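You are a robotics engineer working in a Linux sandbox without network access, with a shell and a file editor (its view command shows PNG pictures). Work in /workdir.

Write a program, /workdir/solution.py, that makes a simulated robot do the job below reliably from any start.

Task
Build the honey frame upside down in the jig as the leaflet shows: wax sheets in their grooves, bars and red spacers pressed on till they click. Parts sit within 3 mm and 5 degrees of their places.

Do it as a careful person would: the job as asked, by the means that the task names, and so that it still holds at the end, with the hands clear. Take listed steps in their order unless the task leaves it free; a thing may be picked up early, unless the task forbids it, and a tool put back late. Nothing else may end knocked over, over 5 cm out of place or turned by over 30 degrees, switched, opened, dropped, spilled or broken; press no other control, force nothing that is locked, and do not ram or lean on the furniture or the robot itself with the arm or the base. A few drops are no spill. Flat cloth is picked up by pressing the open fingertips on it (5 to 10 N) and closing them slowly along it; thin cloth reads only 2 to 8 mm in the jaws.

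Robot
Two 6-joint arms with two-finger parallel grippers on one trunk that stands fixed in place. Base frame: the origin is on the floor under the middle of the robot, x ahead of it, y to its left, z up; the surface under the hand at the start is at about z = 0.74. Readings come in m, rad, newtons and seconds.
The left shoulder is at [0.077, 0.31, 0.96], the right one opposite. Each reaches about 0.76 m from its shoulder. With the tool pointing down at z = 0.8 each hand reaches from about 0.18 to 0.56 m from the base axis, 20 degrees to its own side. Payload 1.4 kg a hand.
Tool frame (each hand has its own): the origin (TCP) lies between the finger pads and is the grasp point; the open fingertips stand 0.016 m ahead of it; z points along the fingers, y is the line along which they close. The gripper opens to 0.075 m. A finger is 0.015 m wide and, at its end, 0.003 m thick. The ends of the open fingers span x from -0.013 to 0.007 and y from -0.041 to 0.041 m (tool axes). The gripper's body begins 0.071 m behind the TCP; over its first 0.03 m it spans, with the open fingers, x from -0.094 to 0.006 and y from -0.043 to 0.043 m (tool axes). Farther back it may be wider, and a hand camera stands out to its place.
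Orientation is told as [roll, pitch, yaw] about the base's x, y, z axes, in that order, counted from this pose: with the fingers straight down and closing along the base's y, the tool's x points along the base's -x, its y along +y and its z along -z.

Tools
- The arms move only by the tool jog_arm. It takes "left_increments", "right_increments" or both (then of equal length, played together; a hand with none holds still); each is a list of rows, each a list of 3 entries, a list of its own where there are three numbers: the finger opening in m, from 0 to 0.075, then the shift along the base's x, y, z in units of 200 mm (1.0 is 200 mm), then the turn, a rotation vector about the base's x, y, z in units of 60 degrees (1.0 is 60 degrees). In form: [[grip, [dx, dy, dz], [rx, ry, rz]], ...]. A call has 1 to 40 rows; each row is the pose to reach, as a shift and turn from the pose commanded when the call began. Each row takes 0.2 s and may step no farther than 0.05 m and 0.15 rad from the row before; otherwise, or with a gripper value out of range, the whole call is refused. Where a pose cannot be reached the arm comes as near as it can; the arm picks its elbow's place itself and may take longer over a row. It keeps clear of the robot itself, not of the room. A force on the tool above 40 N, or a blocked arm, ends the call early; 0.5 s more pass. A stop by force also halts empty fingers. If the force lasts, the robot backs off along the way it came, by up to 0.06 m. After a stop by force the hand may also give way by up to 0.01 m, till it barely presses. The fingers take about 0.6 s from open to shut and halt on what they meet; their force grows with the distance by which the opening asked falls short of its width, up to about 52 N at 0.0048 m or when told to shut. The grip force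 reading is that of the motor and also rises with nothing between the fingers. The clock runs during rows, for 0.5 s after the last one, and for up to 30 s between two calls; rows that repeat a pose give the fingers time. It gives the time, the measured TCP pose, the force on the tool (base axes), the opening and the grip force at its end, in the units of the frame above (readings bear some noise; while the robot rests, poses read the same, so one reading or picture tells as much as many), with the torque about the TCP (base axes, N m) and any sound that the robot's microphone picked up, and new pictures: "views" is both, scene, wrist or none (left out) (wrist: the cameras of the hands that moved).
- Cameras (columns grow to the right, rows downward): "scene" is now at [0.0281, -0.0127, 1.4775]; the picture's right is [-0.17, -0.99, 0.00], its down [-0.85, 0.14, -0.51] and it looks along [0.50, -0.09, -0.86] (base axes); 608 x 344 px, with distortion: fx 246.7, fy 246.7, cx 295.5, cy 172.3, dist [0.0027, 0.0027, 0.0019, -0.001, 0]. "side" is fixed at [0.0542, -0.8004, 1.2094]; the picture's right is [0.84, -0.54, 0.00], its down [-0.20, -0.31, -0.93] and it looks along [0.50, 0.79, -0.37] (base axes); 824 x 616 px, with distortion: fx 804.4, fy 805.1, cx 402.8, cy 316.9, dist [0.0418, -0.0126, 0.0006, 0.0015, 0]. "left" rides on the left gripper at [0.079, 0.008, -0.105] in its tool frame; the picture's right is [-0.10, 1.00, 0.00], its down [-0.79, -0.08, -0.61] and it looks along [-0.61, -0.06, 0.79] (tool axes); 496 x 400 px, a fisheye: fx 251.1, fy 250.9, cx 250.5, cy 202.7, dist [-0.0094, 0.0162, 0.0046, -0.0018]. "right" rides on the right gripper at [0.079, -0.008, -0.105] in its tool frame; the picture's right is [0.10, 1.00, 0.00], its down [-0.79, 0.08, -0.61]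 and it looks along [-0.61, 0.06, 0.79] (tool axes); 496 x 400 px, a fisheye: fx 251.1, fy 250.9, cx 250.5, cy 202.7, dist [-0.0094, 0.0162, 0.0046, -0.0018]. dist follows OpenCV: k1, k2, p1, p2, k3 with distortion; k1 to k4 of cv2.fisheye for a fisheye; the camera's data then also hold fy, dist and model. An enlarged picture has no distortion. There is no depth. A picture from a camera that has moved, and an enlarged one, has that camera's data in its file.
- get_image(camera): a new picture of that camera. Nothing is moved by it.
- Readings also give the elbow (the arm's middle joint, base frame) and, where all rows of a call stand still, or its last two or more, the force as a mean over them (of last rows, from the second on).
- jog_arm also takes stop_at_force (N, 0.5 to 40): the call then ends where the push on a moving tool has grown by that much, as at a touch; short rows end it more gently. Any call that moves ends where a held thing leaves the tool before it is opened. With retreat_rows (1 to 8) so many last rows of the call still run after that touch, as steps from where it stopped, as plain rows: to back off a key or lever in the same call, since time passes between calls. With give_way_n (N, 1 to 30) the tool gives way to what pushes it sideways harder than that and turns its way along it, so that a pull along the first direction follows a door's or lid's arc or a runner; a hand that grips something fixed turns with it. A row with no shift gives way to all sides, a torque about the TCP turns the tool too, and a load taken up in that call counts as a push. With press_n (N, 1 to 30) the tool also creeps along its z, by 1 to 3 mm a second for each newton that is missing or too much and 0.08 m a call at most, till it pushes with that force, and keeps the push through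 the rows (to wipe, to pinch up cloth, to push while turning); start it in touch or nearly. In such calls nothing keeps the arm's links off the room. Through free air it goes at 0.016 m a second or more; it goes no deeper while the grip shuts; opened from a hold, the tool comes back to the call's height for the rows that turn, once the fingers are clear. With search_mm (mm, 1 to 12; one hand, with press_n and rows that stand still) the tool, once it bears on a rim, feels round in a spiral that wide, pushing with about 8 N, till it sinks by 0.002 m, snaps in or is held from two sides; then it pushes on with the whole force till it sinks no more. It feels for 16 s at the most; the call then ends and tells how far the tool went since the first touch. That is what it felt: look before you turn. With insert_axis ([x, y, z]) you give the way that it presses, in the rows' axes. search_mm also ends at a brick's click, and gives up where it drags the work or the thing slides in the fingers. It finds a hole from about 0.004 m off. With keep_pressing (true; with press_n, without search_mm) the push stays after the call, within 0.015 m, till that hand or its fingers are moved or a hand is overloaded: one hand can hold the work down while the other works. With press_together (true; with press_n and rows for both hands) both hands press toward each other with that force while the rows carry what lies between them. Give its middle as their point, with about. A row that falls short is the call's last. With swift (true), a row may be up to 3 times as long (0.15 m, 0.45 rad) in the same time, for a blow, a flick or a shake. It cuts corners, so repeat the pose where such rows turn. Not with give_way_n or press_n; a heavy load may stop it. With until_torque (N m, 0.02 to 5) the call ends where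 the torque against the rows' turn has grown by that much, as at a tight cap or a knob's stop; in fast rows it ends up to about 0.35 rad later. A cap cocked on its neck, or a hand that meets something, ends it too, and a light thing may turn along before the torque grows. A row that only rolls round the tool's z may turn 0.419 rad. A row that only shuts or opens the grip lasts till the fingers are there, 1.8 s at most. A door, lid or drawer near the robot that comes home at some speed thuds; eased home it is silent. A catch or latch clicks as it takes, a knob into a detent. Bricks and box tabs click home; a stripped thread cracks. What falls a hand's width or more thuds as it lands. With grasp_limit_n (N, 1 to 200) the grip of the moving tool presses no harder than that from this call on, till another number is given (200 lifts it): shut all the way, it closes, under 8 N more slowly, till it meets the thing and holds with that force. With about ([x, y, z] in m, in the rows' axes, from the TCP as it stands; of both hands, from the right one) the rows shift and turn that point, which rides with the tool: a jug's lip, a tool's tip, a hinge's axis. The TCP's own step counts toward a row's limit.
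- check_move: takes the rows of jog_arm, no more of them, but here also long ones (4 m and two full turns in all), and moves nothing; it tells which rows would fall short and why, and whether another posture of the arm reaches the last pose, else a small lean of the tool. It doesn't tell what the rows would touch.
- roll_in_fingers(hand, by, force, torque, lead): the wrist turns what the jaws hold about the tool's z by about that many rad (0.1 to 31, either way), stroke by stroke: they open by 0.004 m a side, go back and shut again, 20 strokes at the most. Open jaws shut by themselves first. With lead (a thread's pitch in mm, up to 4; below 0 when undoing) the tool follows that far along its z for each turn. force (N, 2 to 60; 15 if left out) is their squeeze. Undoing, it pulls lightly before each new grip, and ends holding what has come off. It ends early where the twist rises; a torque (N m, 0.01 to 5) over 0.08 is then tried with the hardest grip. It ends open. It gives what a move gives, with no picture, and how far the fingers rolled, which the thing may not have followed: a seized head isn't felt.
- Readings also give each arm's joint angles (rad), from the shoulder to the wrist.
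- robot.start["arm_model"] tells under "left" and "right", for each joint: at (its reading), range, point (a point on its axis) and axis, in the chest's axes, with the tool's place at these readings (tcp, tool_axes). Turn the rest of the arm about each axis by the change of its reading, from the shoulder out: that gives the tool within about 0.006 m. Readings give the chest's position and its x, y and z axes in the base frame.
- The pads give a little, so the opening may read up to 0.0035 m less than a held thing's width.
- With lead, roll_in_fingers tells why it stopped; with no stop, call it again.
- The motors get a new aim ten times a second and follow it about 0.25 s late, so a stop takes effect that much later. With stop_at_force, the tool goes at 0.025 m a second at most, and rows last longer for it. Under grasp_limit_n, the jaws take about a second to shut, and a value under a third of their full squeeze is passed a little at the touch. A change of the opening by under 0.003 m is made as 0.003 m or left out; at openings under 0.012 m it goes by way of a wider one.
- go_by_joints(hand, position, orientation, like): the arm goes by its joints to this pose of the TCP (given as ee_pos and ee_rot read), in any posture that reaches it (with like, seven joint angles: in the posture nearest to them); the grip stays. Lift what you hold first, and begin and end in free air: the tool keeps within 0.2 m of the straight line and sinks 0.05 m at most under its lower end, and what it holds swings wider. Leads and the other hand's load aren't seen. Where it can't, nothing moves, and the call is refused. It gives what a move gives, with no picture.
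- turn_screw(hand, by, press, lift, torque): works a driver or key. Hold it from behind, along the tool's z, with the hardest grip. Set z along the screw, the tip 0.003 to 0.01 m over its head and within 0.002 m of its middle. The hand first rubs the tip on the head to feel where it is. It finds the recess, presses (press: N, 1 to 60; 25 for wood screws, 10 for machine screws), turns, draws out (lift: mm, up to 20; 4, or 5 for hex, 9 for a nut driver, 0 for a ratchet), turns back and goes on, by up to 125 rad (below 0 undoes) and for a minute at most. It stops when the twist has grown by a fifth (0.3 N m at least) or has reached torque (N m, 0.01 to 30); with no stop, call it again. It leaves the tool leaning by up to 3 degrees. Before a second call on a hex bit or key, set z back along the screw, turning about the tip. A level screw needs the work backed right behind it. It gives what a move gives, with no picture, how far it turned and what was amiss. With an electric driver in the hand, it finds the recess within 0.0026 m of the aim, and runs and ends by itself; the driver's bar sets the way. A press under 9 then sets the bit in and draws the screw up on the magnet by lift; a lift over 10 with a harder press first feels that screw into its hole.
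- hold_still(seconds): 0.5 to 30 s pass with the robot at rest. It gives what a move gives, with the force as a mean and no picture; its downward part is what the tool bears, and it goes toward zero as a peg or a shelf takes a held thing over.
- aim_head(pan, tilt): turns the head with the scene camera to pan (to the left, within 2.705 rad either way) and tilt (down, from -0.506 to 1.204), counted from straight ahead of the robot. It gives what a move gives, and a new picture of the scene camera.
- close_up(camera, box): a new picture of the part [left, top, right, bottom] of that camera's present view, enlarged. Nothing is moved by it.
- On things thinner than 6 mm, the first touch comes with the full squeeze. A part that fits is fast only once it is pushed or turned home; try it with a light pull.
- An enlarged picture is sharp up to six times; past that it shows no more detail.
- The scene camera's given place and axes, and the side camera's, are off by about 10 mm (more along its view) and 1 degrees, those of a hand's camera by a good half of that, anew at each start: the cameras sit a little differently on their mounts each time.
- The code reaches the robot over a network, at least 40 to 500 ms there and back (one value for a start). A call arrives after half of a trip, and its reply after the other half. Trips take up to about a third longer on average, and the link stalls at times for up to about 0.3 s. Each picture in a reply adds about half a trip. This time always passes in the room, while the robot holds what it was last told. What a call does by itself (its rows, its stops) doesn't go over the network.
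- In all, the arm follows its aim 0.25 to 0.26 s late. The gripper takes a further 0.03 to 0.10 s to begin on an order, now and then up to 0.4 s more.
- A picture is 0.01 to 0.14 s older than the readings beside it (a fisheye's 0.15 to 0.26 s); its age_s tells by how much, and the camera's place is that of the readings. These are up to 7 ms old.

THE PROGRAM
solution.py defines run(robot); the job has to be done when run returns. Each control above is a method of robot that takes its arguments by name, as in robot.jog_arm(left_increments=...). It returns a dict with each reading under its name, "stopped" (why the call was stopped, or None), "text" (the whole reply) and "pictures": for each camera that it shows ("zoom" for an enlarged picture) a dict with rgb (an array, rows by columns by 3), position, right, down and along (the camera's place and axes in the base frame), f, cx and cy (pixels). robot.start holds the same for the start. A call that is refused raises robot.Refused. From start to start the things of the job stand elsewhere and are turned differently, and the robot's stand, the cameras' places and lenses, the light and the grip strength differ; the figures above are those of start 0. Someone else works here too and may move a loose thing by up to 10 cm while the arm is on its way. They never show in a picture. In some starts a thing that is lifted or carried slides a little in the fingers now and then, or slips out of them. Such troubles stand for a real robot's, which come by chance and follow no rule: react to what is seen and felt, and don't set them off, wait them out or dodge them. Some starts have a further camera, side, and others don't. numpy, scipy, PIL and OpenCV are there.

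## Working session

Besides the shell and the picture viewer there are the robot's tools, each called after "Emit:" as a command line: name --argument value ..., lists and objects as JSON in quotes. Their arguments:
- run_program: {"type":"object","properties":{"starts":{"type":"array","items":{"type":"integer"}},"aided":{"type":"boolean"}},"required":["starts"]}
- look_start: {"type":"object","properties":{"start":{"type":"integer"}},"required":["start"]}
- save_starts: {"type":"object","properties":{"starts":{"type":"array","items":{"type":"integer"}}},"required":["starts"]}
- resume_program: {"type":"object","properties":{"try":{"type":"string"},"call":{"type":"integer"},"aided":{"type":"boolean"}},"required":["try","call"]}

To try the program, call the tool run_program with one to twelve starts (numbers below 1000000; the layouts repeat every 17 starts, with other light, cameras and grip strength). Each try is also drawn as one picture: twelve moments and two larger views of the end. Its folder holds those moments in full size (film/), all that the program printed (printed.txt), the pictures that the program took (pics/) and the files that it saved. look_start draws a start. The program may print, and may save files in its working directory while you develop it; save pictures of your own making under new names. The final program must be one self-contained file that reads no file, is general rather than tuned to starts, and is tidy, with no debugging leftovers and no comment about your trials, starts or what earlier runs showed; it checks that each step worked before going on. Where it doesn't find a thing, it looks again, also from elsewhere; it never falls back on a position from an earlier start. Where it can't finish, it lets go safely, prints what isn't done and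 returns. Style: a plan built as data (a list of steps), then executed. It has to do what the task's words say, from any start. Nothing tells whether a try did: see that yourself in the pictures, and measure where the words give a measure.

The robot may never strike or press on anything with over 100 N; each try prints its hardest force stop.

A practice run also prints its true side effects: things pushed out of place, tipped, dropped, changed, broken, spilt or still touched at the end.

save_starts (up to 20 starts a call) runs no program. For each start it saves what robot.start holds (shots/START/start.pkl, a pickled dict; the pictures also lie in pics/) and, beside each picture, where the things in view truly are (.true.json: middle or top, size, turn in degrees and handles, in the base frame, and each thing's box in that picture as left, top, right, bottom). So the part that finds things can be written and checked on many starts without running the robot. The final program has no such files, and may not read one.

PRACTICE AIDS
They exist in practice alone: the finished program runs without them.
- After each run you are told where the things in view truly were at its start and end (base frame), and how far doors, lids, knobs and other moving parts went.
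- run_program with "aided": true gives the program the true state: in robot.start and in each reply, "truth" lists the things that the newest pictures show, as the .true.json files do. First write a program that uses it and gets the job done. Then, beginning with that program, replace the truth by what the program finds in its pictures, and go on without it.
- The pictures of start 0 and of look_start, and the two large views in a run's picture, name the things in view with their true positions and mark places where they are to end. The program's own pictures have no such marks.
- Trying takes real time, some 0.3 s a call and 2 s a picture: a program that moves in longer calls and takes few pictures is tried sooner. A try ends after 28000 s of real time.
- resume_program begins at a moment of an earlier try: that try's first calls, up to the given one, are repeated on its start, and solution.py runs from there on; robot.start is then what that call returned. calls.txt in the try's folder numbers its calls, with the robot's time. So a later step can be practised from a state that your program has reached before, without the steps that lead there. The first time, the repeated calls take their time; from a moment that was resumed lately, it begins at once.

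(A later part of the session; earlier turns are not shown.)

```bash
cd /workdir && wc -l src/*.py dev/*.py && cat src/a_head.py src/b_shapes.py
```

```text
    70 src/a_head.py
   169 src/b_shapes.py
   303 src/c_vision.py
    67 src/d_kin.py
    71 src/e_room.py
   263 src/f_arm.py
    64 src/g_find.py
   297 src/h_cell.py
   207 src/i_hold.py
   168 src/j_work.py
   142 src/k_plan.py
    23 dev/an_fr.py
    11 dev/an_steps.py
    16 dev/an_tint.py
    15 dev/audit.py
    12 dev/audit2.py
    25 dev/bench.py
    45 dev/ex.py
    52 dev/fing.py
   105 dev/hooks.py
    36 dev/kin.py
    28 dev/lib.py
     8 dev/mask.py
    75 dev/meas.py
    47 dev/plan0.py
    20 dev/rec.py
    14 dev/see.py
    23 dev/shape0.py
    38 dev/study.py
    30 dev/study2.py
    40 dev/try1.py
  2484 total
"""Builds a divided honey frame upside down in its jig."""
import contextlib
import itertools
from dataclasses import dataclass

import cv2
import numpy as np
from scipy.sparse.csgraph import dijkstra
from scipy.spatial import ConvexHull
from scipy.spatial.distance import cdist
from scipy.spatial.transform import Rotation

MM = 1e-3
DEG = np.pi / 180
X, Y, Z = np.eye(3)
TABLE_Z = 0.74
DICE = np.random.default_rng(0)


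# ---------------------------------------------------------------- poses

def vec(*values):
    return np.array(values, float)


def unit(v):
    return v / np.maximum(np.linalg.norm(v, axis=-1, keepdims=True), 1e-12)


def turn(rotvec):
    return cv2.Rodrigues(np.asarray(rotvec, float))[0]


def turn_of(R):
    return Rotation.from_matrix(R).as_rotvec()


def pose(p=(0, 0, 0), R=None):
    T = np.eye(4)
    T[:3, 3] = p
    if R is not None:
        T[:3, :3] = R
    return T


def inverse(T):
    return pose(-T[:3, :3].T @ T[:3, 3], T[:3, :3].T)


def apply(T, points):
    return np.asarray(points, float) @ T[:3, :3].T + T[:3, 3]


def shifted(T, shift):
    return pose(shift) @ T


def screw(twist, pivot):
    """The motion that turns by twist[3:] about pivot and shifts by twist[:3]."""
    R = turn(twist[3:])
    return pose(pivot - R @ pivot + twist[:3], R)


def gap(A, B):
    """The shift and turn that lead from pose A to pose B."""
    return np.r_[B[:3, 3] - A[:3, 3], turn_of(B[:3, :3] @ A[:3, :3].T)]


def between(A, B, part):
    return screw(gap(A, B) * part, A[:3, 3]) @ A


# ---------------------------------------------------------------- shapes (mm)

# How a level face of each material looks beside the table: brightness, red over green, green over blue (see tint).
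LOOKS = {"table": (0, 0, 0), "jig": (0.19, 0.82, 0.09), "wood": (0.66, 0.37, -0.15), "rack": (0.2, 0.55, -0.03),
         "wax": (0.6, 0.59, 0.39), "red": (0.1, 1.5, -0.15), "finger": (-0.25, 0.33, -0.2),
         "unknown": (np.nan,) * 3, "mask": (np.nan,) * 3}
BOTH = (-1, 1)


class Piece:
    """A convex solid."""

    def __init__(self, points, material, edges=None):
        self.points, self.material = np.array(points, float) * MM, material
        self.middle = self.points.mean(0)
        self.radius = np.linalg.norm(self.points - self.middle, axis=1).max()
        hull = ConvexHull(self.points)
        self.planes = hull.equations[np.unique(hull.equations.round(6) + 0.0, axis=0, return_index=True)[1]]
        self.edges = edges or sorted({tuple(sorted(np.delete(corners, k)))
                                      for i, corners in enumerate(hull.simplices) for k, j in enumerate(hull.neighbors[i])
                                      if hull.equations[i, :3] @ hull.equations[j, :3] < 0.98})


class Body:
    """Pieces that move as one."""

    def __init__(self, name, pieces, T=None, compact=True):
        self.name, self.pieces = name, pieces
        self.T = np.eye(4) if T is None else T
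        self.ends = np.array([p.points[list(e)] for p in pieces for e in p.edges])
        corners = np.vstack([p.points for p in pieces])
        self.bounds = corners.min(0), corners.max(0)
        self.boxes = [self.bounds] if compact else [(p.points.min(0), p.points.max(0)) for p in pieces]


def box(xs, ys, zs, material):
    return Piece(list(itertools.product(xs, ys, zs)), material)


def along_y(profile, ys, material):
    return Piece([(x, y, z) for x, z in profile for y in ys], material)


def along_x(profile, xs, material):
    return Piece([(x, y, z) for y, z in profile for x in xs], material)


def drum(axis, radius, *ends):
    """The solid about discs that stand square to an axis (0 to 2), which hides what is behind it."""
    ring = np.insert([(np.cos(a), np.sin(a)) for a in (np.arange(8) + 0.5) * np.pi / 4], axis, 0, axis=1) * radius * 1.05
    return Piece(np.vstack([ring + end for end in ends]), "mask")


def finger(side):
    """One finger in the tool's frame with the jaws shut."""
    sections = [[(front, side * inner, z), (back, side * inner, z), (front, side * outer, z), (back, side * outer, z)]
                for z, back, front, inner, outer in FINGER_SECTIONS]
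    lengthwise, tip = [(0, 4), (1, 5), (2, 6), (3, 7)], [(0, 1), (0, 2), (1, 3), (2, 3)]
    return [Piece(a + b, "finger", lengthwise + tip * (a is sections[0])) for a, b in zip(sections, sections[1:])]


FINGER_SECTIONS = np.array([(16, -4.1, 7, 0, 2.8), (0, -18.5, 7, 0.1, 5.6), (-11, -28.9, 7, 0.9, 7.6),
                            (-47, -62, 7, 3.2, 22.9), (-62, -80, 7, 4, 25)])
FINGERS = {side: finger(side) for side in BOTH}
PALM = [box((-91, 0), (-52, 52), (-91, -60), "mask"), drum(2, 32, (-44, 0, -88), (-44, 0, -198)),
        box((-92, -70), (-17, 17), (-116, -88), "mask"), drum(0, 9, (-14, 0, -127), (80, 0, -124)),
        drum(1, 19, (86, -20, -123), (86, 20, -123))]
LINKS = [[drum(2, 40, (0, 0, -40), (0, 0, 250))],
         [drum(1, 36, *[(x, y, z) for x, z in ((0, 0), (35, 62)) for y in (-47, 47)]),
          drum(0, 33, (60, 0, 60), (240, 0, 60)), drum(1, 33, (245, -36, 60), (245, 36, 60))],
         [drum(0, 31, (42, 0, 0), (102, 0, 0), (42, 0, 18), (102, 0, 18)), box((-25, 45), (-33, 33), (30, 60), "mask")]]

BENCH = ([box((-32, 32), (-232, 232), (0, 20), "jig")]
         + [along_y([(s * 11.4, 20), (s * 26.1, 20), (s * 26.1, 29.4), (s * 14.5, 29.4), (s * 11.4, 25)],
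                    (t * 70, t * 120), "jig") for s in BOTH for t in BOTH]
         + [along_x([(t * 216.5, 20), (t * 232, 20), (t * 232, 29.4), (t * 219.6, 29.4), (t * 216.5, 25)],
                    (-22, 22), "jig") for t in BOTH]
         + [box((50, 100), (265, 405), (0, 29.8), "rack"), box((-30, 60), (-445, -265), (0, 28), "rack")]
         + [box((124, 156), (t * 90.5, t * 110), (0, 10), "rack") for t in BOTH]
         + [box((148, 156), (-90.5, 90.5), (0, 4), "rack")])
TOP_BAR = ([box((-6.2, 6.2), (-178.6, 178.6), (0, 12), "wood")]
           + [box((-11, 11), (t * 178.6, t * 216), (0, 9.9), "wood") for t in BOTH]
           + [along_y([(s * 1.7, 0), (s * 11, 0), (s * 11, 16), (s * 3.3, 16), (s * 1.7, 13.8)],
                      (t * 4.8, t * 168.9), "wood") for s in BOTH for t in BOTH])
SIDE_BAR = ([box((-1.7, 1.7), (-1.5, 1.5), (12, 130), "wood")]
            + [along_y([(s * 8, 0), (s * 11, 0), (s * 11, 140), (s * 7, 140), (s * 5.1, 137.3), (s * 6.4, 3)],
                       (-4.5, 4.5), "wood") for s in BOTH]
            + [along_y([(s * 1.7, 12), (s * 8, 12), (s * 8, 130), (s * 5.1, 130), (s * 1.7, 122)],
                       (-4.5, 4.5), "wood") for s in BOTH])
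SHEET = [along_x([(s * y, z) for s in BOTH for y, z in ((82.5, 0), (84.5, 2), (84.5, 114), (82.5, 116))],
                 (-1.1, 1.1), "wax")]
BOTTOM_BAR = [box((-4.85, 4.85), (-178, 178), (0, 9.8), "wood")]
SPACER = ([box((-18.5, 18.5), (-10, 10), (10, 14.8), "red")]
          + [along_y([(s * 13, 0), (s * 18.5, 0), (s * 18.5, 10), (s * 11.3, 10), (s * 11.3, 2.7)], (-10, 10), "red")
             for s in BOTH])


def place(x, y, z):
    return pose(vec(x, y, z) * MM)


@dataclass(eq=False)
class Kind:
    """What parts of one kind have in common. Lengths are in mm, in the part's own frame."""
    name: str
    pieces: list
    holds: list        # where the pads may lie, the axis along which they close, and the width there
    entry: float       # how far above its seat it begins to go in
    play: float        # how well it has to be lined up for that
    newtons: float = 0   # the push that it takes to click home
    presses: tuple = ()    # where it is pushed home

    def loose(self, mm):
        """The doubt about a part of this kind that lies about, give or take some mm."""
        if self is RED:
            return doubt((mm, mm, 0), (0, 0, min(3 * mm, 20)))
        if self is BOTTOM:
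            return doubt((mm, 2 * mm, 3), (1, 0.5, 0.3 * mm))
        return doubt((mm, 2 * mm, 0.3), (0.1, 0.3, 0.3 * mm))


def both_ways(*values):
    return [sign * value for value in values for sign in BOTH]


TOP = Kind("top bar", TOP_BAR, [((0, y, 8), X, 22) for y in both_ways(25, 40, 50, 140, 150)], 10, 1.8)
SIDE = Kind("side bar", SIDE_BAR, [((0, 0, z), axis, width) for z in (60, 80, 100, 115, 126)
                                   for axis, width in ((X, 22), (Y, 9))], 16, 1.2, 18, [(0, 0, 0)])
WAX = Kind("wax sheet", SHEET, [((0, y, z), X, 2.2) for y in range(-60, 61, 15) for z in (88, 100)], 128, 1.8)
BOTTOM = Kind("bottom bar", BOTTOM_BAR, [((0, y, z), X, 9.7) for y in both_ways(20, 40, 60, 85, 110, 135, 154)
                                         for z in (4, 7.5)], 10, 1.3, 23, [(0, y, 0) for y in (0, -173, 173)])
RED = Kind("spacer", SPACER, [((0, 0, 9), X, 37), ((0, 0, 12.5), X, 37), ((0, 0, 9), Y, 20)], 10, 1.2, 22, [(0, 0, 10)])
TWINS = [np.eye(4), pose(R=turn(Z * np.pi))]    # every part looks the same after half a turn


class Part(Body):
    def __init__(self, kind, T):
        super().__init__(kind.name, kind.pieces, T)
        self.kind = kind
        self.centre = sum(self.bounds) / 2
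        self.radius = np.linalg.norm(self.bounds[1] - self.centre)
        self.seated, self.mishaps = False, []
        low, high = self.bounds
        self.long = high[1] > 0.15
        self.spots = self.centre + np.outer((-1, 1, 0) if self.long else (0,), Y) * (high[1] - 0.03)
        steps = [np.linspace(a, b, int((b - a) / 0.012) + 2) for a, b in zip(low, high)]
        self.rim = np.array([p for k in range(3) for p in itertools.product(
            *[steps[i] if i == k else (low[i], high[i]) for i in range(3)])])
        self.feet = np.array(list(itertools.product((low[0], high[0]), (low[1], high[1]), (low[2],))))

    def balls(self, T):
        return np.c_[apply(T, self.rim), np.zeros(len(self.rim))]

    def middle(self):
        return apply(self.T, self.centre)

    def nearest_twin(self, T):
        """Of the poses that look like T, the one turned most like the part is now."""
        return max((T @ twin for twin in TWINS), key=lambda U: np.trace(U[:3, :3].T @ self.T[:3, :3]))

    def off(self, T):
        """How far its middle is from where it would be at pose T, and by what angle it is turned from there."""
        T = self.nearest_twin(T)
        return np.linalg.norm(self.middle() - apply(T, self.centre)), np.linalg.norm(gap(self.T, T)[3:])


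RACKED = ([(SIDE, place(75, y, 6)) for y in (285, 335, 385)] + [(WAX, place(x, -355, 6)) for x in (-15, 45)])
```

```bash
cd /workdir && cat src/c_vision.py
```

```text
# ---------------------------------------------------------------- seeing

class View:
    """One picture with the pose of its camera."""

    def __init__(self, picture, T=None):
        self.rgb = np.asarray(picture["rgb"])[..., :3]
        self.smooth = cv2.GaussianBlur(self.rgb.astype(np.float32), (0, 0), 0.8)
        self.size = vec(self.rgb.shape[1], self.rgb.shape[0])
        self.f = vec(picture["f"], picture.get("fy", picture["f"]))
        self.centre = vec(picture["cx"], picture["cy"]) - 0.5
        self.fisheye = picture.get("model") == "fisheye"
        self.dist = np.r_[np.asarray(picture.get("dist", ()), float), np.zeros(5)][:5]
        axes = np.array([picture[k] for k in ("right", "down", "along")], float).T
        self.told = pose(picture["position"], Rotation.from_matrix(axes).as_matrix())
        self.T = self.told.copy() if T is None else T.copy()

    def project(self, points):
        """Pixels of points in space, and whether each lies in the picture."""
        p = (np.atleast_2d(points) - self.T[:3, 3]) @ self.T[:3, :3]
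        k = self.dist
        if self.fisheye:
            r = np.maximum(np.hypot(p[:, 0], p[:, 1]), 1e-9)
            angle = np.arctan2(r, p[:, 2])
            a = np.minimum(angle, 1.3) ** 2
            q = p[:, :2] * (angle * (1 + a * (k[0] + a * (k[1] + a * (k[2] + a * k[3])))) / r)[:, None]
            ok = angle < 1.0
        else:
            q = p[:, :2] / np.maximum(p[:, 2:], 1e-3)
            ok = (p[:, 2] > 1e-3) & (np.abs(q).max(1) < 2.5)
            x, y = np.clip(q, -3, 3).T
            a = x * x + y * y
            q = q * (1 + a * (k[0] + a * (k[1] + a * k[4])))[:, None] + np.c_[
                2 * k[2] * x * y + k[3] * (a + 2 * x * x), k[2] * (a + 2 * y * y) + 2 * k[3] * x * y]
        uv = q * self.f + self.centre
        return uv, ok & (uv > 3).all(1) & (uv < self.size - 4).all(1)

    def shows(self, point):
        return np.abs(self.project(point)[0] / self.size - 0.5).max() < 0.44

    def rays(self, uv):
        """Directions in space of pixels."""
        q = ((np.atleast_2d(uv) - self.centre) / self.f).reshape(-1, 1, 2)
        if self.fisheye:
            q = cv2.fisheye.undistortPoints(q, np.eye(3), self.dist[:4])
        elif self.dist.any():
            q = cv2.undistortPoints(q, np.eye(3), self.dist)
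        return unit(np.c_[q.reshape(-1, 2), np.ones(len(q))]) @ self.T[:3, :3].T

    def on_level(self, uv, z):
        """Where the rays of pixels meet the level plane at height z."""
        d = self.rays(uv)
        return self.T[:3, 3] + d * ((z - self.T[2, 3]) / np.minimum(d[:, 2], -1e-3))[:, None]

    def colours(self, uv):
        flat = uv.reshape(len(uv), -1, 2).astype(np.float32)
        found = cv2.remap(self.smooth, flat, None, cv2.INTER_LINEAR, borderMode=cv2.BORDER_REPLICATE)
        return found.reshape(*uv.shape[:-1], 3)


def tint(rgb):
    """Log brightness and two log colour ratios; their steps do not depend on the light."""
    r, g, b = np.moveaxis(np.log(np.asarray(rgb, np.float32) + 4), -1, 0)
    return np.stack([(r + g + b) / 3, 1.8 * (r - g), 1.2 * (g - b)], -1)


MATERIALS, TINTS = list(LOOKS), np.array(list(LOOKS.values()))
UNKNOWN, MASK = MATERIALS.index("unknown"), MATERIALS.index("mask")


def cast(origin, rays, bodies):
    """Distance, material and surface normal at the first hit of each ray."""
    far = np.where(rays[:, 2] < -1e-3, (TABLE_Z - origin[2]) / np.minimum(rays[:, 2], -1e-3), 9.0)
    ground = origin + rays * far[:, None]
    bare = (far < 9) & (ground[:, 0] > 0.2) & (ground[:, 0] < 0.70) & (np.abs(ground[:, 1]) < 0.65)
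    material = np.where(bare, MATERIALS.index("table"), UNKNOWN)
    normal = np.tile(Z, (len(rays), 1))
    for body in bodies:
        R = body.T[:3, :3]
        o, local = (origin - body.T[:3, 3]) @ R, rays @ R
        for piece in body.pieces:
            towards = piece.middle - o
            near = np.flatnonzero(towards @ towards - np.maximum(local @ towards, 0) ** 2 < piece.radius ** 2)
            if not len(near):
                continue
            slope = local[near] @ piece.planes[:, :3].T
            t = -(piece.planes[:, :3] @ o + piece.planes[:, 3]) / np.where(slope == 0, 1e-12, slope)
            entries = np.where(slope < 0, t, -9)
            enter, leave = entries.max(1), np.where(slope >= 0, t, 9).min(1)
            hit = (enter < leave) & (enter > 0) & (enter < far[near])
            k = near[hit]
            far[k], material[k] = enter[hit], MATERIALS.index(piece.material)
            normal[k] = piece.planes[entries[hit].argmax(1), :3] @ R.T
    return far, material, normal


class Edges:
    """Points on the visible edges of a body in a view, with the picture's steps across each."""

    def __init__(self, view, body, bodies, spacing=5.0):
        self.view, self.body = view, body
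        eye = view.T[:3, 3]
        a, b = apply(body.T, body.ends[:, 0]), apply(body.T, body.ends[:, 1])
        span = np.linalg.norm(np.cross(b - a, unit(a + b - 2 * eye)), axis=1)
        pixels = span * view.f[0] / np.maximum(np.linalg.norm((a + b) / 2 - eye, axis=1), 0.1)
        counts = np.where(pixels < 5, 0, np.clip(np.sqrt(pixels * 30) / spacing, 1, 40)).astype(int)
        self.edge = np.repeat(np.arange(len(a)), counts)
        part = (np.arange(len(self.edge)) - np.repeat(np.cumsum(counts) - counts, counts) + 1) / (counts[self.edge] + 1)
        self.local = body.ends[self.edge, 0] + part[:, None] * np.diff(body.ends, axis=1)[self.edge, 0]
        points = apply(body.T, self.local)
        self.uv, inside = view.project(points)
        along = unit(view.project(points + unit(b - a)[self.edge] * 1e-4)[0] - self.uv)
        self.across = np.c_[-along[:, 1], along[:, 0]]
        self.keep(inside & (points[:, 2] > TABLE_Z + 1.5 * MM) & (np.linalg.norm(points - eye, axis=1) > 0.045))
        self.expected = np.zeros((len(self.uv), 3))
        if len(self.uv):
            self.foresee(bodies)

    def keep(self, which):
        for name in ("edge", "local", "uv", "across", "expected"):
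            if hasattr(self, name):
                setattr(self, name, getattr(self, name)[which])

    def foresee(self, bodies):
        """Keeps the points where two different surfaces meet and works out the step between them."""
        eye, n = self.view.T[:3, 3], len(self.uv)
        uv = np.concatenate([self.uv + k * self.across for k in (-2.2, -0.2, 0.2, 2.2)])
        far, material, normal = cast(eye, self.view.rays(uv), bodies)
        far, material, normal = far.reshape(4, n), material.reshape(4, n), normal.reshape(4, n, 3)
        distance = np.linalg.norm(apply(self.body.T, self.local) - eye, axis=1)
        seen = np.abs(far[1:3].min(0) - distance) < 1.0 * MM + distance / self.view.f[0]
        shade = TINTS[material]
        shade[..., 0] += 0.45 * (np.maximum(normal[..., 2], -0.3) - 1)
        same = material[1:] == material[:-1]
        flat = same & ((normal[1:] * normal[:-1]).sum(-1) > 0.97)
        alone = np.where(same[1], flat[0] & flat[2], same[0] & same[2])
        self.expected = shade[2] - shade[1]
        self.keep(seen & ~flat[1] & alone & (material != MASK).all(0))

    def measure(self, reach):
        """Finds the steps within reach pixels of each point and rates how well they suit it."""
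        t = np.arange(-reach - 3, reach + 4, dtype=float)
        line = self.uv[:, None] + t[None, :, None] * self.across[:, None]
        along = np.c_[self.across[:, 1], -self.across[:, 0]][:, None]
        colour = sum(self.view.colours(line + k * along) for k in (-1.5, 0, 1.5)) / 3
        steep = np.linalg.norm(colour[:, 2:] - colour[:, :-2], axis=2)
        before, here, after = steep[:, 1:-3], steep[:, 2:-2], steep[:, 3:-1]
        tints = tint(colour)
        step = tints[:, 5:-1] - tints[:, 1:-5]
        strength = np.linalg.norm(step, axis=2)
        size = np.linalg.norm(self.expected, axis=1)[:, None]
        vague = ~(size > 0.12)
        agree = (unit(step) * unit(np.nan_to_num(self.expected))[:, None]).sum(2)
        quality = np.where(vague, 0.35 * np.minimum(strength / 0.2, 1) ** 2,
                           np.clip((agree - 0.3) / 0.5, 0, 1) * np.minimum(strength / np.where(vague, 1, 0.4 * size), 1) ** 2)
        framed = ((line > 2) & (line < self.view.size - 3)).all(2)[:, 3:-3]
        quality *= (here >= before) & (here > after) & (here > 3) & framed
        offset = t[3:-3] + 0.5 * (after - before) / np.maximum(2 * here - before - after, 1e-6)
        best = np.argsort(-quality, axis=1)[:, :3 + reach // 6]
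        self.quality, self.offset = (np.take_along_axis(v, best, 1) for v in (quality, offset))
        self.worth = np.where(vague[:, 0], 0.35, 1.0)
        self.share = 1 / np.sqrt(np.maximum(np.bincount(self.edge)[self.edge] / 3, 1))

    def slide(self):
        """How far each point has moved across its edge since it was measured."""
        return ((self.view.project(apply(self.body.T, self.local))[0] - self.uv) * self.across).sum(1)

    def slopes(self, freedoms):
        """Pixels across the edge for a unit of each freedom."""
        points = apply(self.body.T, self.local)
        uv = self.view.project(points)[0]
        g = np.stack([((self.view.project(points + e * 1e-5)[0] - uv) * self.across).sum(1) for e in np.eye(3)], 1) * 1e5
        return np.hstack([((self.body in f.movers) - (self.view in f.movers))
                          * np.c_[g, np.cross(points - f.pivot, g)] @ f.basis for f in freedoms])

    def matches(self, width):
        return self.quality * np.exp(-0.5 * ((self.slide()[:, None] - self.offset) / width) ** 2)


class Freedom:
    """A way in which views and bodies may be off together; basis holds one twist per unit of doubt."""

    def __init__(self, movers, pivot, *doubts):
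        self.movers, self.pivot = list(movers), np.array(pivot, float)
        axes, sizes, _ = np.linalg.svd(np.hstack([np.diag(d) if np.ndim(d) == 1 else d for d in doubts]), full_matrices=False)
        self.basis = (axes * sizes)[:, sizes > 1e-9]
        self.used = np.zeros(self.basis.shape[1])
        self.spread, self.motion = self.basis @ self.basis.T, np.eye(4)

    def move(self, step):
        motion = screw(self.basis @ step, self.pivot)
        self.used, self.motion = self.used + step, motion @ self.motion
        for mover in self.movers:
            mover.T = motion @ mover.T

    def undo(self):
        back, self.used, self.motion = inverse(self.motion), 0 * self.used, np.eye(4)
        for mover in self.movers:
            mover.T = back @ mover.T


def doubt(mm, degrees):
    return np.r_[np.broadcast_to(mm, 3) * MM, np.broadcast_to(degrees, 3) * DEG]


def turned(T, sizes):
    """A doubt that is given along the axes of T."""
    return np.kron(np.eye(2), T[:3, :3]) * sizes


def move_all(freedoms, step):
    for f, part in zip(freedoms, np.split(step, np.cumsum([len(f.used) for f in freedoms]))):
        f.move(part)


def search(groups, freedoms, reach):
    """Tries many poses at once and moves to the one at which most edges match."""
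    J = np.vstack([g.slopes(freedoms) for g in groups]).astype(np.float32)
    used = np.concatenate([f.used for f in freedoms])
    weight = np.concatenate([g.share for g in groups]).astype(np.float32)
    t = np.arange(-reach - 1, reach + 2)
    rows = np.arange(len(J)) * len(t)
    centres, spread = np.zeros((1, len(used))), np.eye(len(used))
    for width in (reach / 6, reach / 9, reach / 14, reach / 22, reach / 35, 1.0):
        width = max(width, 1.0)
        table = np.vstack([(g.quality[..., None] * np.exp(-0.5 * ((t - g.offset[..., None]) / width) ** 2)).max(1)
                           for g in groups]).astype(np.float32)
        table[:, [0, -1]] = 0
        trials = centres[DICE.integers(len(centres), size=2500)] + DICE.normal(size=(2500, len(used))) @ spread
        trials = np.vstack([centres, trials])
        at = np.clip(np.rint(trials.astype(np.float32) @ J.T).astype(np.int32) + reach + 1, 0, len(t) - 1)
        score = table.ravel()[at + rows] @ weight - 0.004 * weight.sum() * ((trials + used) ** 2).sum(1)
        centres = trials[np.argsort(-score)[:25]]
        stiffness = np.eye(len(used)) * 4 + J.T @ J / (len(J) * (0.45 * width) ** 2)
        spread = np.linalg.cholesky(np.linalg.inv(stiffness)).T
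    move_all(freedoms, centres[0])


def settle(groups, freedoms, widths):
    """Least squares on the nearest suitable steps."""
    for width in widths:
        H = np.eye(sum(len(f.used) for f in freedoms))
        pull = -np.concatenate([f.used for f in freedoms])
        for g in groups:
            J, match = g.slopes(freedoms), g.matches(width)
            match = match / (match.sum(1, keepdims=True) + 0.15)
            weight = g.share * g.worth / (0.6 * width) ** 2
            H += J.T @ (J * (weight * match.sum(1))[:, None])
            pull += J.T @ (weight * (match * (g.offset - g.slide()[:, None])).sum(1))
        move_all(freedoms, np.linalg.solve(H, pull))
    cover, k = np.linalg.inv(H), 0
    for f in freedoms:
        n = len(f.used)
        f.spread = f.basis @ cover[k:k + n, k:k + n] @ f.basis.T
        k += n


def edge_groups(views, targets, bodies, spacing=5.0):
    groups = (Edges(v, b, bodies, spacing) for v in views for b in targets)
    return [g for g in groups if len(g.uv)]


def fit(views, targets, bodies, freedoms, wide=True):
    """Moves the freedoms till the targets' edges lie on the pictures' edges; gives the matches."""
    if wide:
        groups = edge_groups(views, targets, bodies, 7.0)
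        if groups:
            swing = np.concatenate([np.linalg.norm(g.slopes(freedoms), axis=1) for g in groups])
            reach = int(np.clip(2.5 * np.percentile(swing, 85), 8, 110))
            for g in groups:
                g.measure(reach)
            search(groups, freedoms, reach)
            settle(groups, freedoms, (3.0, 2.0, 1.5) if reach > 25 else (1.5,))
    for widths in ((2.2, 1.6, 1.2), (1.2, 0.9, 0.8)):
        groups = edge_groups(views, targets, bodies)
        for g in groups:
            g.measure(7)
        settle(groups, freedoms, widths)
    return groups


def evidence(groups):
    """Roughly the log odds that the pictures show what is foreseen."""
    return sum(g.share @ (1.8 * g.matches(1.2).max(1) - 0.8 * g.worth) for g in groups)


def matched(groups):
    """The share of the foreseen edge points that were found."""
    return sum(g.matches(1.2).max(1).sum() for g in groups) / (sum(g.worth.sum() for g in groups) + 4)


def agreement(groups, body):
    """How well a body was found; the way in which it might most easily lie shifted counts most."""
    groups = [g for g in groups if g.body is body]
    if not groups:
        return 0.0
    found, worth = np.concatenate([g.matches(1.2).max(1) for g in groups]), np.concatenate([g.worth for g in groups])
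    shifts = [Freedom([body], body.T[:3, 3], axis) for axis in np.hsplit(turned(body.T, doubt(1, 0))[:, :3], 3)]
    facing = unit(np.vstack([g.slopes(shifts) for g in groups])) ** 2
    overall = matched(groups)
    return min(overall, ((found @ facing + 3 * overall) / (worth @ facing + 3)).min())
```

```bash
cd /workdir && cat src/d_kin.py src/e_room.py
```

```text
# ---------------------------------------------------------------- the arms' geometry

DOWN = np.diag([-1.0, 1.0, -1.0])
UPPER_ARM, FOREARM, WRIST_LINK, WRIST_TO_TCP = 0.264, vec(0.245, 0, 0.06), 0.074, vec(0.044, 0, 0.166)
LIMITS = np.array([(-2.5, 2.5), (-1.53, 2.05), (-1.53, 1.48), (-3.1, -0.04), (-1.53, 1.53), (-2.05, 2.05)])
STIFFNESS = vec(80, 80, 80, 11, 11, 11)    # N m / rad
LEAD = 0.115                               # the farthest that the tool may aim ahead of where it is
STRAIGHT = -np.arctan2(FOREARM[0], FOREARM[2])


def chain(side, q):
    """The tool's pose at joint angles q, with a point on each joint's axis and that axis."""
    hub = vec(0.06, 0.3 * side, 0.96)
    R1 = turn(Z * q[0])
    R2, R3, R4 = (R1 @ turn(Y * angle) for angle in np.cumsum(q[1:4]))
    R5 = R4 @ turn(X * q[4])
    R = R5 @ turn(Z * q[5]) @ DOWN
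    shoulder = hub + R1[:, 0] * 0.02
    elbow = shoulder + R2[:, 2] * UPPER_ARM
    knuckle = elbow + R3 @ FOREARM
    wrist = knuckle - R4[:, 2] * WRIST_LINK
    return (pose(wrist + R @ WRIST_TO_TCP, R), np.array([hub, shoulder, elbow, knuckle, wrist, wrist]),
            np.array([Z, R1[:, 1], R1[:, 1], R1[:, 1], R4[:, 0], R5[:, 2]]))


def link_poses(side, q):
    """The poses of the upper arm, the forearm and the wrist."""
    _, shoulder, elbow, _, wrist, _ = chain(side, q)[1]
    return [pose(p, turn(Z * q[0]) @ turn(Y * angle)) for p, angle in zip((shoulder, elbow, wrist), np.cumsum(q[1:4]))]


def jacobian(side, q, point=None):
    T, points, axes = chain(side, q)
    return np.c_[np.cross(axes, (T[:3, 3] if point is None else point) - points), axes].T


def softness(side, q, point):
    """How far (m) the tool has to aim beyond a point for each newton with which it is to push down there."""
    J = jacobian(side, q, point)[:3]
    return np.linalg.norm(jacobian(side, q)[:3] @ (J[2] / STIFFNESS))


def joints_for(side, T):
    """Joint angles for tool poses; out of reach the arm is straight."""
    R = T[..., :3, :3]
    x, y, z = np.moveaxis(T[..., :3, 3] - R @ WRIST_TO_TCP - vec(0.06, 0.3 * side, 0.96), -1, 0)
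    swing = np.arctan2(y, x)
    R, c, s = R @ DOWN, np.cos(swing)[..., None], np.sin(swing)[..., None]
    radial, lateral = c * R[..., 0, :] + s * R[..., 1, :], c * R[..., 1, :] - s * R[..., 0, :]
    pitch = np.arctan2(radial[..., 2], R[..., 2, 2])
    out = np.hypot(x, y) - 0.02 + WRIST_LINK * np.sin(pitch)
    up = z + WRIST_LINK * np.cos(pitch)
    fore = np.linalg.norm(FOREARM)
    cosine = (out ** 2 + up ** 2 - UPPER_ARM ** 2 - fore ** 2) / (2 * UPPER_ARM * fore)
    bend = np.arccos(np.clip(cosine, -1, 1))
    lift = np.arctan2(out, up) - np.arctan2(fore * np.sin(bend), UPPER_ARM + fore * np.cos(bend))
    elbow = STRAIGHT + bend
    return np.stack([swing, lift, elbow, pitch - lift - elbow, np.arcsin(np.clip(-lateral[..., 2], -1, 1)),
                     np.arctan2(lateral[..., 0], lateral[..., 1])], -1)


def slack(q):
    """How far (rad) the tightest joint stays from its end; 0.05 m of reach to spare counts like 0.2 rad."""
    bend = q[..., 2] - STRAIGHT
    return np.min([np.minimum(q - LIMITS[:, 0], LIMITS[:, 1] - q).min(-1), 2.012 - 2 * np.cos(bend / 2), bend - 0.1], 0)


# ---------------------------------------------------------------- keeping clear

def finger_points():
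    """Points on the faces of the finger on the tool's +y side."""
    points = []
    for z in (16, 11, 5, -2, -11, -20, -29, -38, -47, -55, -62):
        back, front, inner, outer = (np.interp(-z, -FINGER_SECTIONS[:, 0], column) for column in FINGER_SECTIONS.T[1:])
        points += [(x, y, z) for x in np.linspace(back, front, int((front - back) / 10) + 2) for y in (inner, outer)]
    return np.array(points) * MM


FINGER_POINTS = finger_points()
HAND_BALLS = np.array([(x, y, -80, 17) for x in (-80, -62, -44, -26, -8) for y in (-32, -11, 11, 32)]
                      + [(-44, 0, z, 39) for z in (-115, -140, -165)]
                      + [(x, 0, -120, 10) for x in (0, 12, 24, 36, 48, 60)]
                      + [(88 + x, y, -117 + z, 11) for x, z in ((1.4, 9.8), (9.8, -1.4), (-1.4, -9.8), (-9.8, 1.4))
                         for y in (-16, 0, 16)]) * MM


def hand_balls(T, opening, grace=0.0):
    """The hand as rows of x, y, z and radius; grace lifts the fingers, which may be close to what is under them."""
    finger = FINGER_POINTS + Y * opening / 2
    fingers = apply(T, np.vstack([finger, finger * (1, -1, 1)])) + Z * grace
    return np.vstack([np.c_[fingers, np.zeros(len(fingers))], np.c_[apply(T, HAND_BALLS[:, :3]), HAND_BALLS[:, 3]]])


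LINK_BALLS = [np.array(balls) * MM for balls in (
    [(0, 0, z, r) for z, r in ((0, 60), (66, 55), (132, 55), (198, 55), (264, 65))],
    [(25, 0, 50, 60), (70, 0, 60, 50), (115, 0, 60, 46), (160, 0, 60, 45), (205, 0, 60, 44), (245, 0, 60, 42)],
    [(0, 0, 0, 42), (0, 0, 37, 40), (60, 0, 0, 38), (79, 0, 0, 38), (55, 0, 22, 36), (79, 0, 20, 36)])]


def link_balls(poses):
    """The links as balls; the first five are the upper arm."""
    return np.vstack([np.c_[apply(T, balls[:, :3]), balls[:, 3]] for T, balls in zip(poses, LINK_BALLS)])


def apart(a, b):
    return (cdist(a[:, :3], b[:, :3]) - a[:, 3:] - b[:, 3]).min()


class Room:
    """Boxes and balls to keep clear of, above the table."""

    def __init__(self, bodies, balls=None):
        boxes = [(body.T, low, high) for body in bodies for low, high in body.boxes]
        self.axes = np.array([T[:3, :3] for T, _, _ in boxes])
        self.middles = np.array([apply(T, (low + high) / 2) for T, low, high in boxes])
        self.halves = np.array([(high - low) / 2 for _, low, high in boxes])
        self.balls = balls

    def distances(self, points, which=slice(None)):
        out = np.abs((points[None] - self.middles[which, None]) @ self.axes[which]) - self.halves[which, None]
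        return np.sqrt((np.maximum(out, 0) ** 2).sum(2)) + np.minimum(out.max(2), 0)

    def clearance(self, balls, enough=0.04, floor=TABLE_Z):
        """The least distance of the balls from anything, up to enough."""
        points, radii = balls[:, :3], balls[:, 3]
        least = min(enough, (points[:, 2] - radii).min() - floor)
        middle = (points.min(0) + points.max(0)) / 2
        reach = (np.linalg.norm(points - middle, axis=1) + radii).max() + enough
        near = np.flatnonzero(self.distances(middle[None])[:, 0] < reach)
        if len(near):
            least = min(least, (self.distances(points, near) - radii).min())
        if self.balls is not None:
            near = self.balls[np.linalg.norm(self.balls[:, :3] - middle, axis=1) - self.balls[:, 3] < reach]
            if len(near):
                least = min(least, apart(balls, near))
        return least
```

```bash
cd /workdir && cat src/f_arm.py
```

```text
# ---------------------------------------------------------------- cameras and arms

class Trouble(Exception):
    """Something did not go as planned."""


class Blocked(Trouble):
    """A move was ended early."""


def joints_made(reply):
    """How many joints were heard to click home in a call, less those heard to come apart."""
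    sounds = " ".join(line for line in reply["text"].splitlines() if line.startswith("heard"))
    return sounds.count("snap") + sounds.count("click") - sounds.count("pop")


class Sighted:
    """A camera whose true pose follows from errors that are learnt from its pictures."""

    def __init__(self, robot, name, sizes):
        self.robot, self.name = robot, name
        self.errors, self.cover = np.zeros(len(sizes)), np.diag(sizes ** 2)
        self.whole = View(robot.start["pictures"][name])
        self.lens = np.eye(4)

    def mount(self, errors):
        raise NotImplementedError

    def carried(self):
        return []

    def eye(self):
        return self.mount(self.errors) @ self.lens

    def close_up(self, spot, span):
        """An enlarged picture of all within span of spot, or None if spot is out of view."""
        self.whole.T = self.eye()
        (uv,), (inside,) = self.whole.project(spot)
        if not inside:
            return None
        half = np.clip(span / np.linalg.norm(spot - self.whole.T[:3, 3]) * self.whole.f[0], 30, 170)
        uv = np.clip(uv, half, self.whole.size - half)
        return self.enlarged(np.r_[uv - half, uv + half])

    def enlarged(self, frame):
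        reply = self.robot.close_up(camera=self.name, box=[round(float(v), 1) for v in frame])
        return View(reply["pictures"]["zoom"], self.eye())

    def slopes(self):
        T = self.mount(self.errors)
        return np.array([gap(T, self.mount(self.errors + e)) for e in np.eye(len(self.errors)) * 1e-5]).T * 1e5

    def freedom(self, views, mm=0.3):
        """How the camera may be off, if it has strayed by some mm since it was last fitted."""
        B, cover = self.slopes(), self.cover.copy()
        cover[-6:, -6:] += np.diag(doubt(mm, 0.14 * mm) ** 2)
        freedom = Freedom(views + self.carried(), self.mount(self.errors)[:3, 3], np.linalg.cholesky(B @ cover @ B.T))
        freedom.cover = cover
        return freedom

    def learn(self, freedom):
        """Takes over the pose that a fit has found."""
        B, before = self.slopes(), freedom.basis @ freedom.basis.T
        gain = freedom.cover @ B.T @ np.linalg.inv(before)
        found = freedom.motion @ self.mount(self.errors)
        for _ in range(3):
            self.errors = self.errors + gain @ gap(self.mount(self.errors), found)
        self.cover = freedom.cover - 0.97 * gain @ (before - freedom.spread) @ gain.T


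class Head(Sighted):
    def __init__(self, robot):
        super().__init__(robot, "scene", doubt(11, 1.1))

    def aim(self, pan, tilt):
        reply = self.robot.aim_head(pan=pan, tilt=tilt)
        self.whole = View(reply["pictures"]["scene"])
        return reply

    def mount(self, errors):
        return self.whole.told @ screw(errors, np.zeros(3))


ARM_ERRORS = np.r_[vec(1.2, 1.5, 1.5, 2.5, 2, 3.5) * DEG,     # of the joints' zeros
                   doubt((12, 12, 2), (0.2, 0.2, 1.2)),       # of the shoulder's place beside the jig
                   doubt(1, 0.4),                             # of the gripper on the wrist
                   doubt(1.5, 0.25)]                          # of the present posture alone
FRICTION = vec(3.5, 14, 6, 4, 6.5, 6) * 1e-3
TREMOR = vec(11, 26, 17, 16, 16, 16) * 1e-3
WIDE_OPEN = 0.075
PAD = 0.01    # how far ahead of the tool's origin a part is gripped


class Arm(Sighted):
    """One arm. Joint angles are meant as the motors read them, poses as they truly are."""

    def __init__(self, robot, name, side):
        super().__init__(robot, name, ARM_ERRORS)
        self.side = side
        self.fingers = {k: Body("finger", FINGERS[k]) for k in BOTH}
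        self.palm = Body("palm", PALM)
        self.links = [Body("link", pieces) for pieces in LINKS]
        self.held, self.grip, self.clasp, self.clicks = None, None, 0.0, 0
        self.q = self.aim = joints_for(side, self.told(robot.start))
        self.strain, self.sag, self.rests, self.leaning = np.zeros(6), np.zeros(6), 0, False
        self.lens = inverse(self.told(robot.start)) @ self.whole.told
        self.read(robot.start)
        self.opening = min(self.width, WIDE_OPEN)

    def told(self, reply):
        turned = Rotation.from_euler("xyz", reply[self.name + "_ee_rot"]).as_matrix()
        return pose(reply[self.name + "_ee_pos"], turned @ DOWN)

    def read(self, reply):
        q = joints_for(self.side, self.told(reply))
        kept = np.r_[np.ones(18), np.full(6, np.exp(-np.linalg.norm(q - self.q) / 0.8))]
        self.errors = self.errors * kept
        self.cover = self.cover * np.outer(kept, kept) + np.diag((1 - kept ** 2) * ARM_ERRORS ** 2)
        self.q, self.width = q, reply[self.name + "_gripper_width"]
        self.force = vec(*reply.get(self.name + "_mean force", reply[self.name + "_wrist_force"]))
        self.arrange()

    def tool(self, q, errors=None):
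        errors = self.errors if errors is None else errors
        shoulder, wrist = self.ends(errors)
        return shoulder @ chain(self.side, q + errors[:6])[0] @ wrist

    def ends(self, errors):
        return screw(errors[6:12], vec(0.06, 0.3 * self.side, 0.96)), screw(errors[12:18] + errors[18:], np.zeros(3))

    def joints(self, T):
        shoulder, wrist = self.ends(self.errors)
        return joints_for(self.side, inverse(shoulder) @ T @ inverse(wrist)) - self.errors[:6]

    def placed_links(self, q):
        return self.ends(self.errors)[0] @ link_poses(self.side, q + self.errors[:6])

    def mount(self, errors):
        return self.tool(self.q, errors)

    def carried(self):
        return [*self.fingers.values(), self.palm] + [self.held] * (self.held is not None)

    def learn(self, freedom):
        super().learn(freedom)
        if self.held:
            self.grip = inverse(self.tool(self.q)) @ self.held.T
        self.arrange()

    def arrange(self):
        """Puts the models of the hand, the links and what is held where the arm now is."""
        self.T = self.palm.T = self.tool(self.q)
        for k, finger in self.fingers.items():
            finger.T = self.T @ pose(Y * k * self.width / 2)
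        for link, T in zip(self.links, self.placed_links(self.q)):
            link.T = T
        if self.held:
            self.held.T = self.T @ self.grip

    def clearance(self, room, q, opening=None, laden=False, enough=0.04, grace=0.0):
        """How far the arm stays from the room and from its own shoulder; if laden, with what it holds."""
        T, links = self.tool(q), link_balls(self.placed_links(q))
        groups = [hand_balls(T, max(self.width, self.opening) if opening is None else opening, grace)]
        if laden and self.held:
            groups.append(self.held.balls(T @ self.grip))
        return min(min(room.clearance(g, enough) for g in groups + [links[4:]]), min(apart(g, links[:5]) for g in groups))

    def bulk(self):
        return np.vstack([hand_balls(self.T, self.width), link_balls(self.placed_links(self.q))])

    def holding(self):
        return self.opening == 0 and self.width > max(0.5 * MM, self.clasp - 6 * MM)

    def miss(self, T, height=0.3):
        """How far the hand, or the foot of what it holds, is from where it would be at pose T; height counts less."""
        points = apply(self.grip, self.held.feet) if self.held else np.zeros((1, 3))
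        return np.linalg.norm((apply(self.T, points) - apply(T, points)) * (1, 1, height), axis=1).max()

    def send(self, aims, **options):
        """Plays joint aims, one a row."""
        aims = list(np.clip(aims, *LIMITS.T))
        while aims:
            start, rows, last = chain(self.side, self.aim)[0], [], np.zeros(6)
            while aims and len(rows) < 40 and np.linalg.norm(last[3:]) < 2:
                step = gap(start, chain(self.side, aims[0])[0])
                if np.linalg.norm((step - last)[:3]) > 0.048 or np.linalg.norm((step - last)[3:]) > 0.145:
                    aims.insert(0, (self.aim + aims[0]) / 2)
                    continue
                rows.append([float(self.opening), (step[:3] / 0.2).tolist(), (step[3:] / (60 * DEG)).tolist()])
                self.aim, last = aims.pop(0), step
            reply = self.robot.jog_arm(**{self.name + "_increments": rows}, **options)
            self.read(reply)
            self.clicks += joints_made(reply)
            if reply["stopped"]:
                self.aim, self.strain, self.sag, self.rests = self.q, np.zeros(6), np.zeros(6), 0
                raise Blocked(f"the {self.name} arm was stopped: {reply['stopped']}")
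            if "out of reach" in reply["text"]:
                self.rests = 0
                if np.any(np.abs(self.q + self.strain - self.aim) > 3 * TREMOR):
                    self.aim = self.q + self.strain
            leant, self.leaning = self.leaning, "leant on" in reply["text"]
            if self.leaning and not leant:
                raise Blocked(f"the {self.name} arm has met something")

    def set_opening(self, opening, **options):
        self.opening = opening
        self.send([self.aim] * 3, **options)

    def travel(self, postures, pace=1.0):
        """Goes through free air by way of the postures."""
        aims, start, self.strain, self.sag = [], self.aim, np.zeros(6), np.zeros(6)
        for end in postures:
            size = np.abs(end - start) * (1.6, 1.6, 1.3, 1, 1, 1)
            count = int(np.linalg.norm(size) / (0.1 * pace)) + 2
            aims += [start + (end - start) * (0.5 - 0.5 * np.cos(np.pi * k / count)) for k in range(1, count + 1)]
            start = end
        self.send(aims)

    def steady(self, T, tolerance=1.2 * MM, tries=3, height=0.3):
        """Comes to rest at a near pose; a fading tremor frees the joints from their friction.

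        Where they come to rest tells what aim the motors really have, and how they sag in this posture.
        """
        q, self.strain = self.joints(T), np.zeros(6)
        for _ in range(tries):
            self.send([q + self.sag + TREMOR * (-1) ** k * max(1 - k / 14, 0) for k in range(15)])
            self.rests += 1
            off = np.clip(self.q - q, -TREMOR, TREMOR) if self.rests > 2 else self.q - q
            lasting = (off - self.sag) / (self.rests + 0.2)
            self.aim = self.aim + lasting
            self.sag = np.clip(self.sag + lasting - max(0.5, 1 / (self.rests + 0.2)) * off, -TREMOR, TREMOR)
            if self.miss(T, height) < tolerance:
                break

    def withdraw(self, shift):
        """Moves straight off by at least that shift; where the arm falls short, it aims farther."""
        goal = aim = shifted(self.T, shift)
        for _ in range(3):
            self.slide(aim, 0.025, tremor=0.6, linger=3)
            aim = shifted(aim, (goal - self.T)[:3, 3])
            if (goal - self.T)[:3, 3] @ unit(shift) < 5 * MM or slack(self.joints(aim)) < 0:
                break

    def might(self, q, point):
        """The hardest that the arm can push down at a point in posture q."""
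        return LEAD / softness(self.side, q + self.errors[:6], point)

    def slide(self, T, speed=0.02, tremor=0.0, force=(0, 0, 0), point=None, linger=2, **options):
        """Goes in a straight line and adds a force at point, which the soft joints make by aiming beyond it."""
        way = gap(self.T, T)
        count = int(max(np.linalg.norm(way[:3]), 0.15 * np.linalg.norm(way[3:])) / (0.2 * speed)) + 2
        path = self.joints(np.array([between(self.T, T, k / count) for k in range(count + 1)]))
        if slack(path[1:]).min() < -0.02:
            raise Trouble(f"the {self.name} arm cannot go straight there")
        before, self.strain = self.strain, jacobian(self.side, path[-1] + self.errors[:6], point)[:3].T @ force / STIFFNESS
        linger += int(np.abs(self.strain - before).max() / 0.03)
        drag = FRICTION * np.tanh(np.diff(path, axis=0) * count / 0.008) * (1 - 0.5 * min(tremor, 1))
        aims = np.pad(path[1:] + drag + self.sag, ((0, linger), (0, 0)), mode="edge")
        left = np.arange(len(aims))[::-1, None]
        aims += self.strain + (before - self.strain) * np.maximum(left - 2, 0) / max(len(aims) - 2, 1)
        self.send(aims + tremor * TREMOR * (-1) ** left * np.minimum(left / 3, 1), **options)
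```

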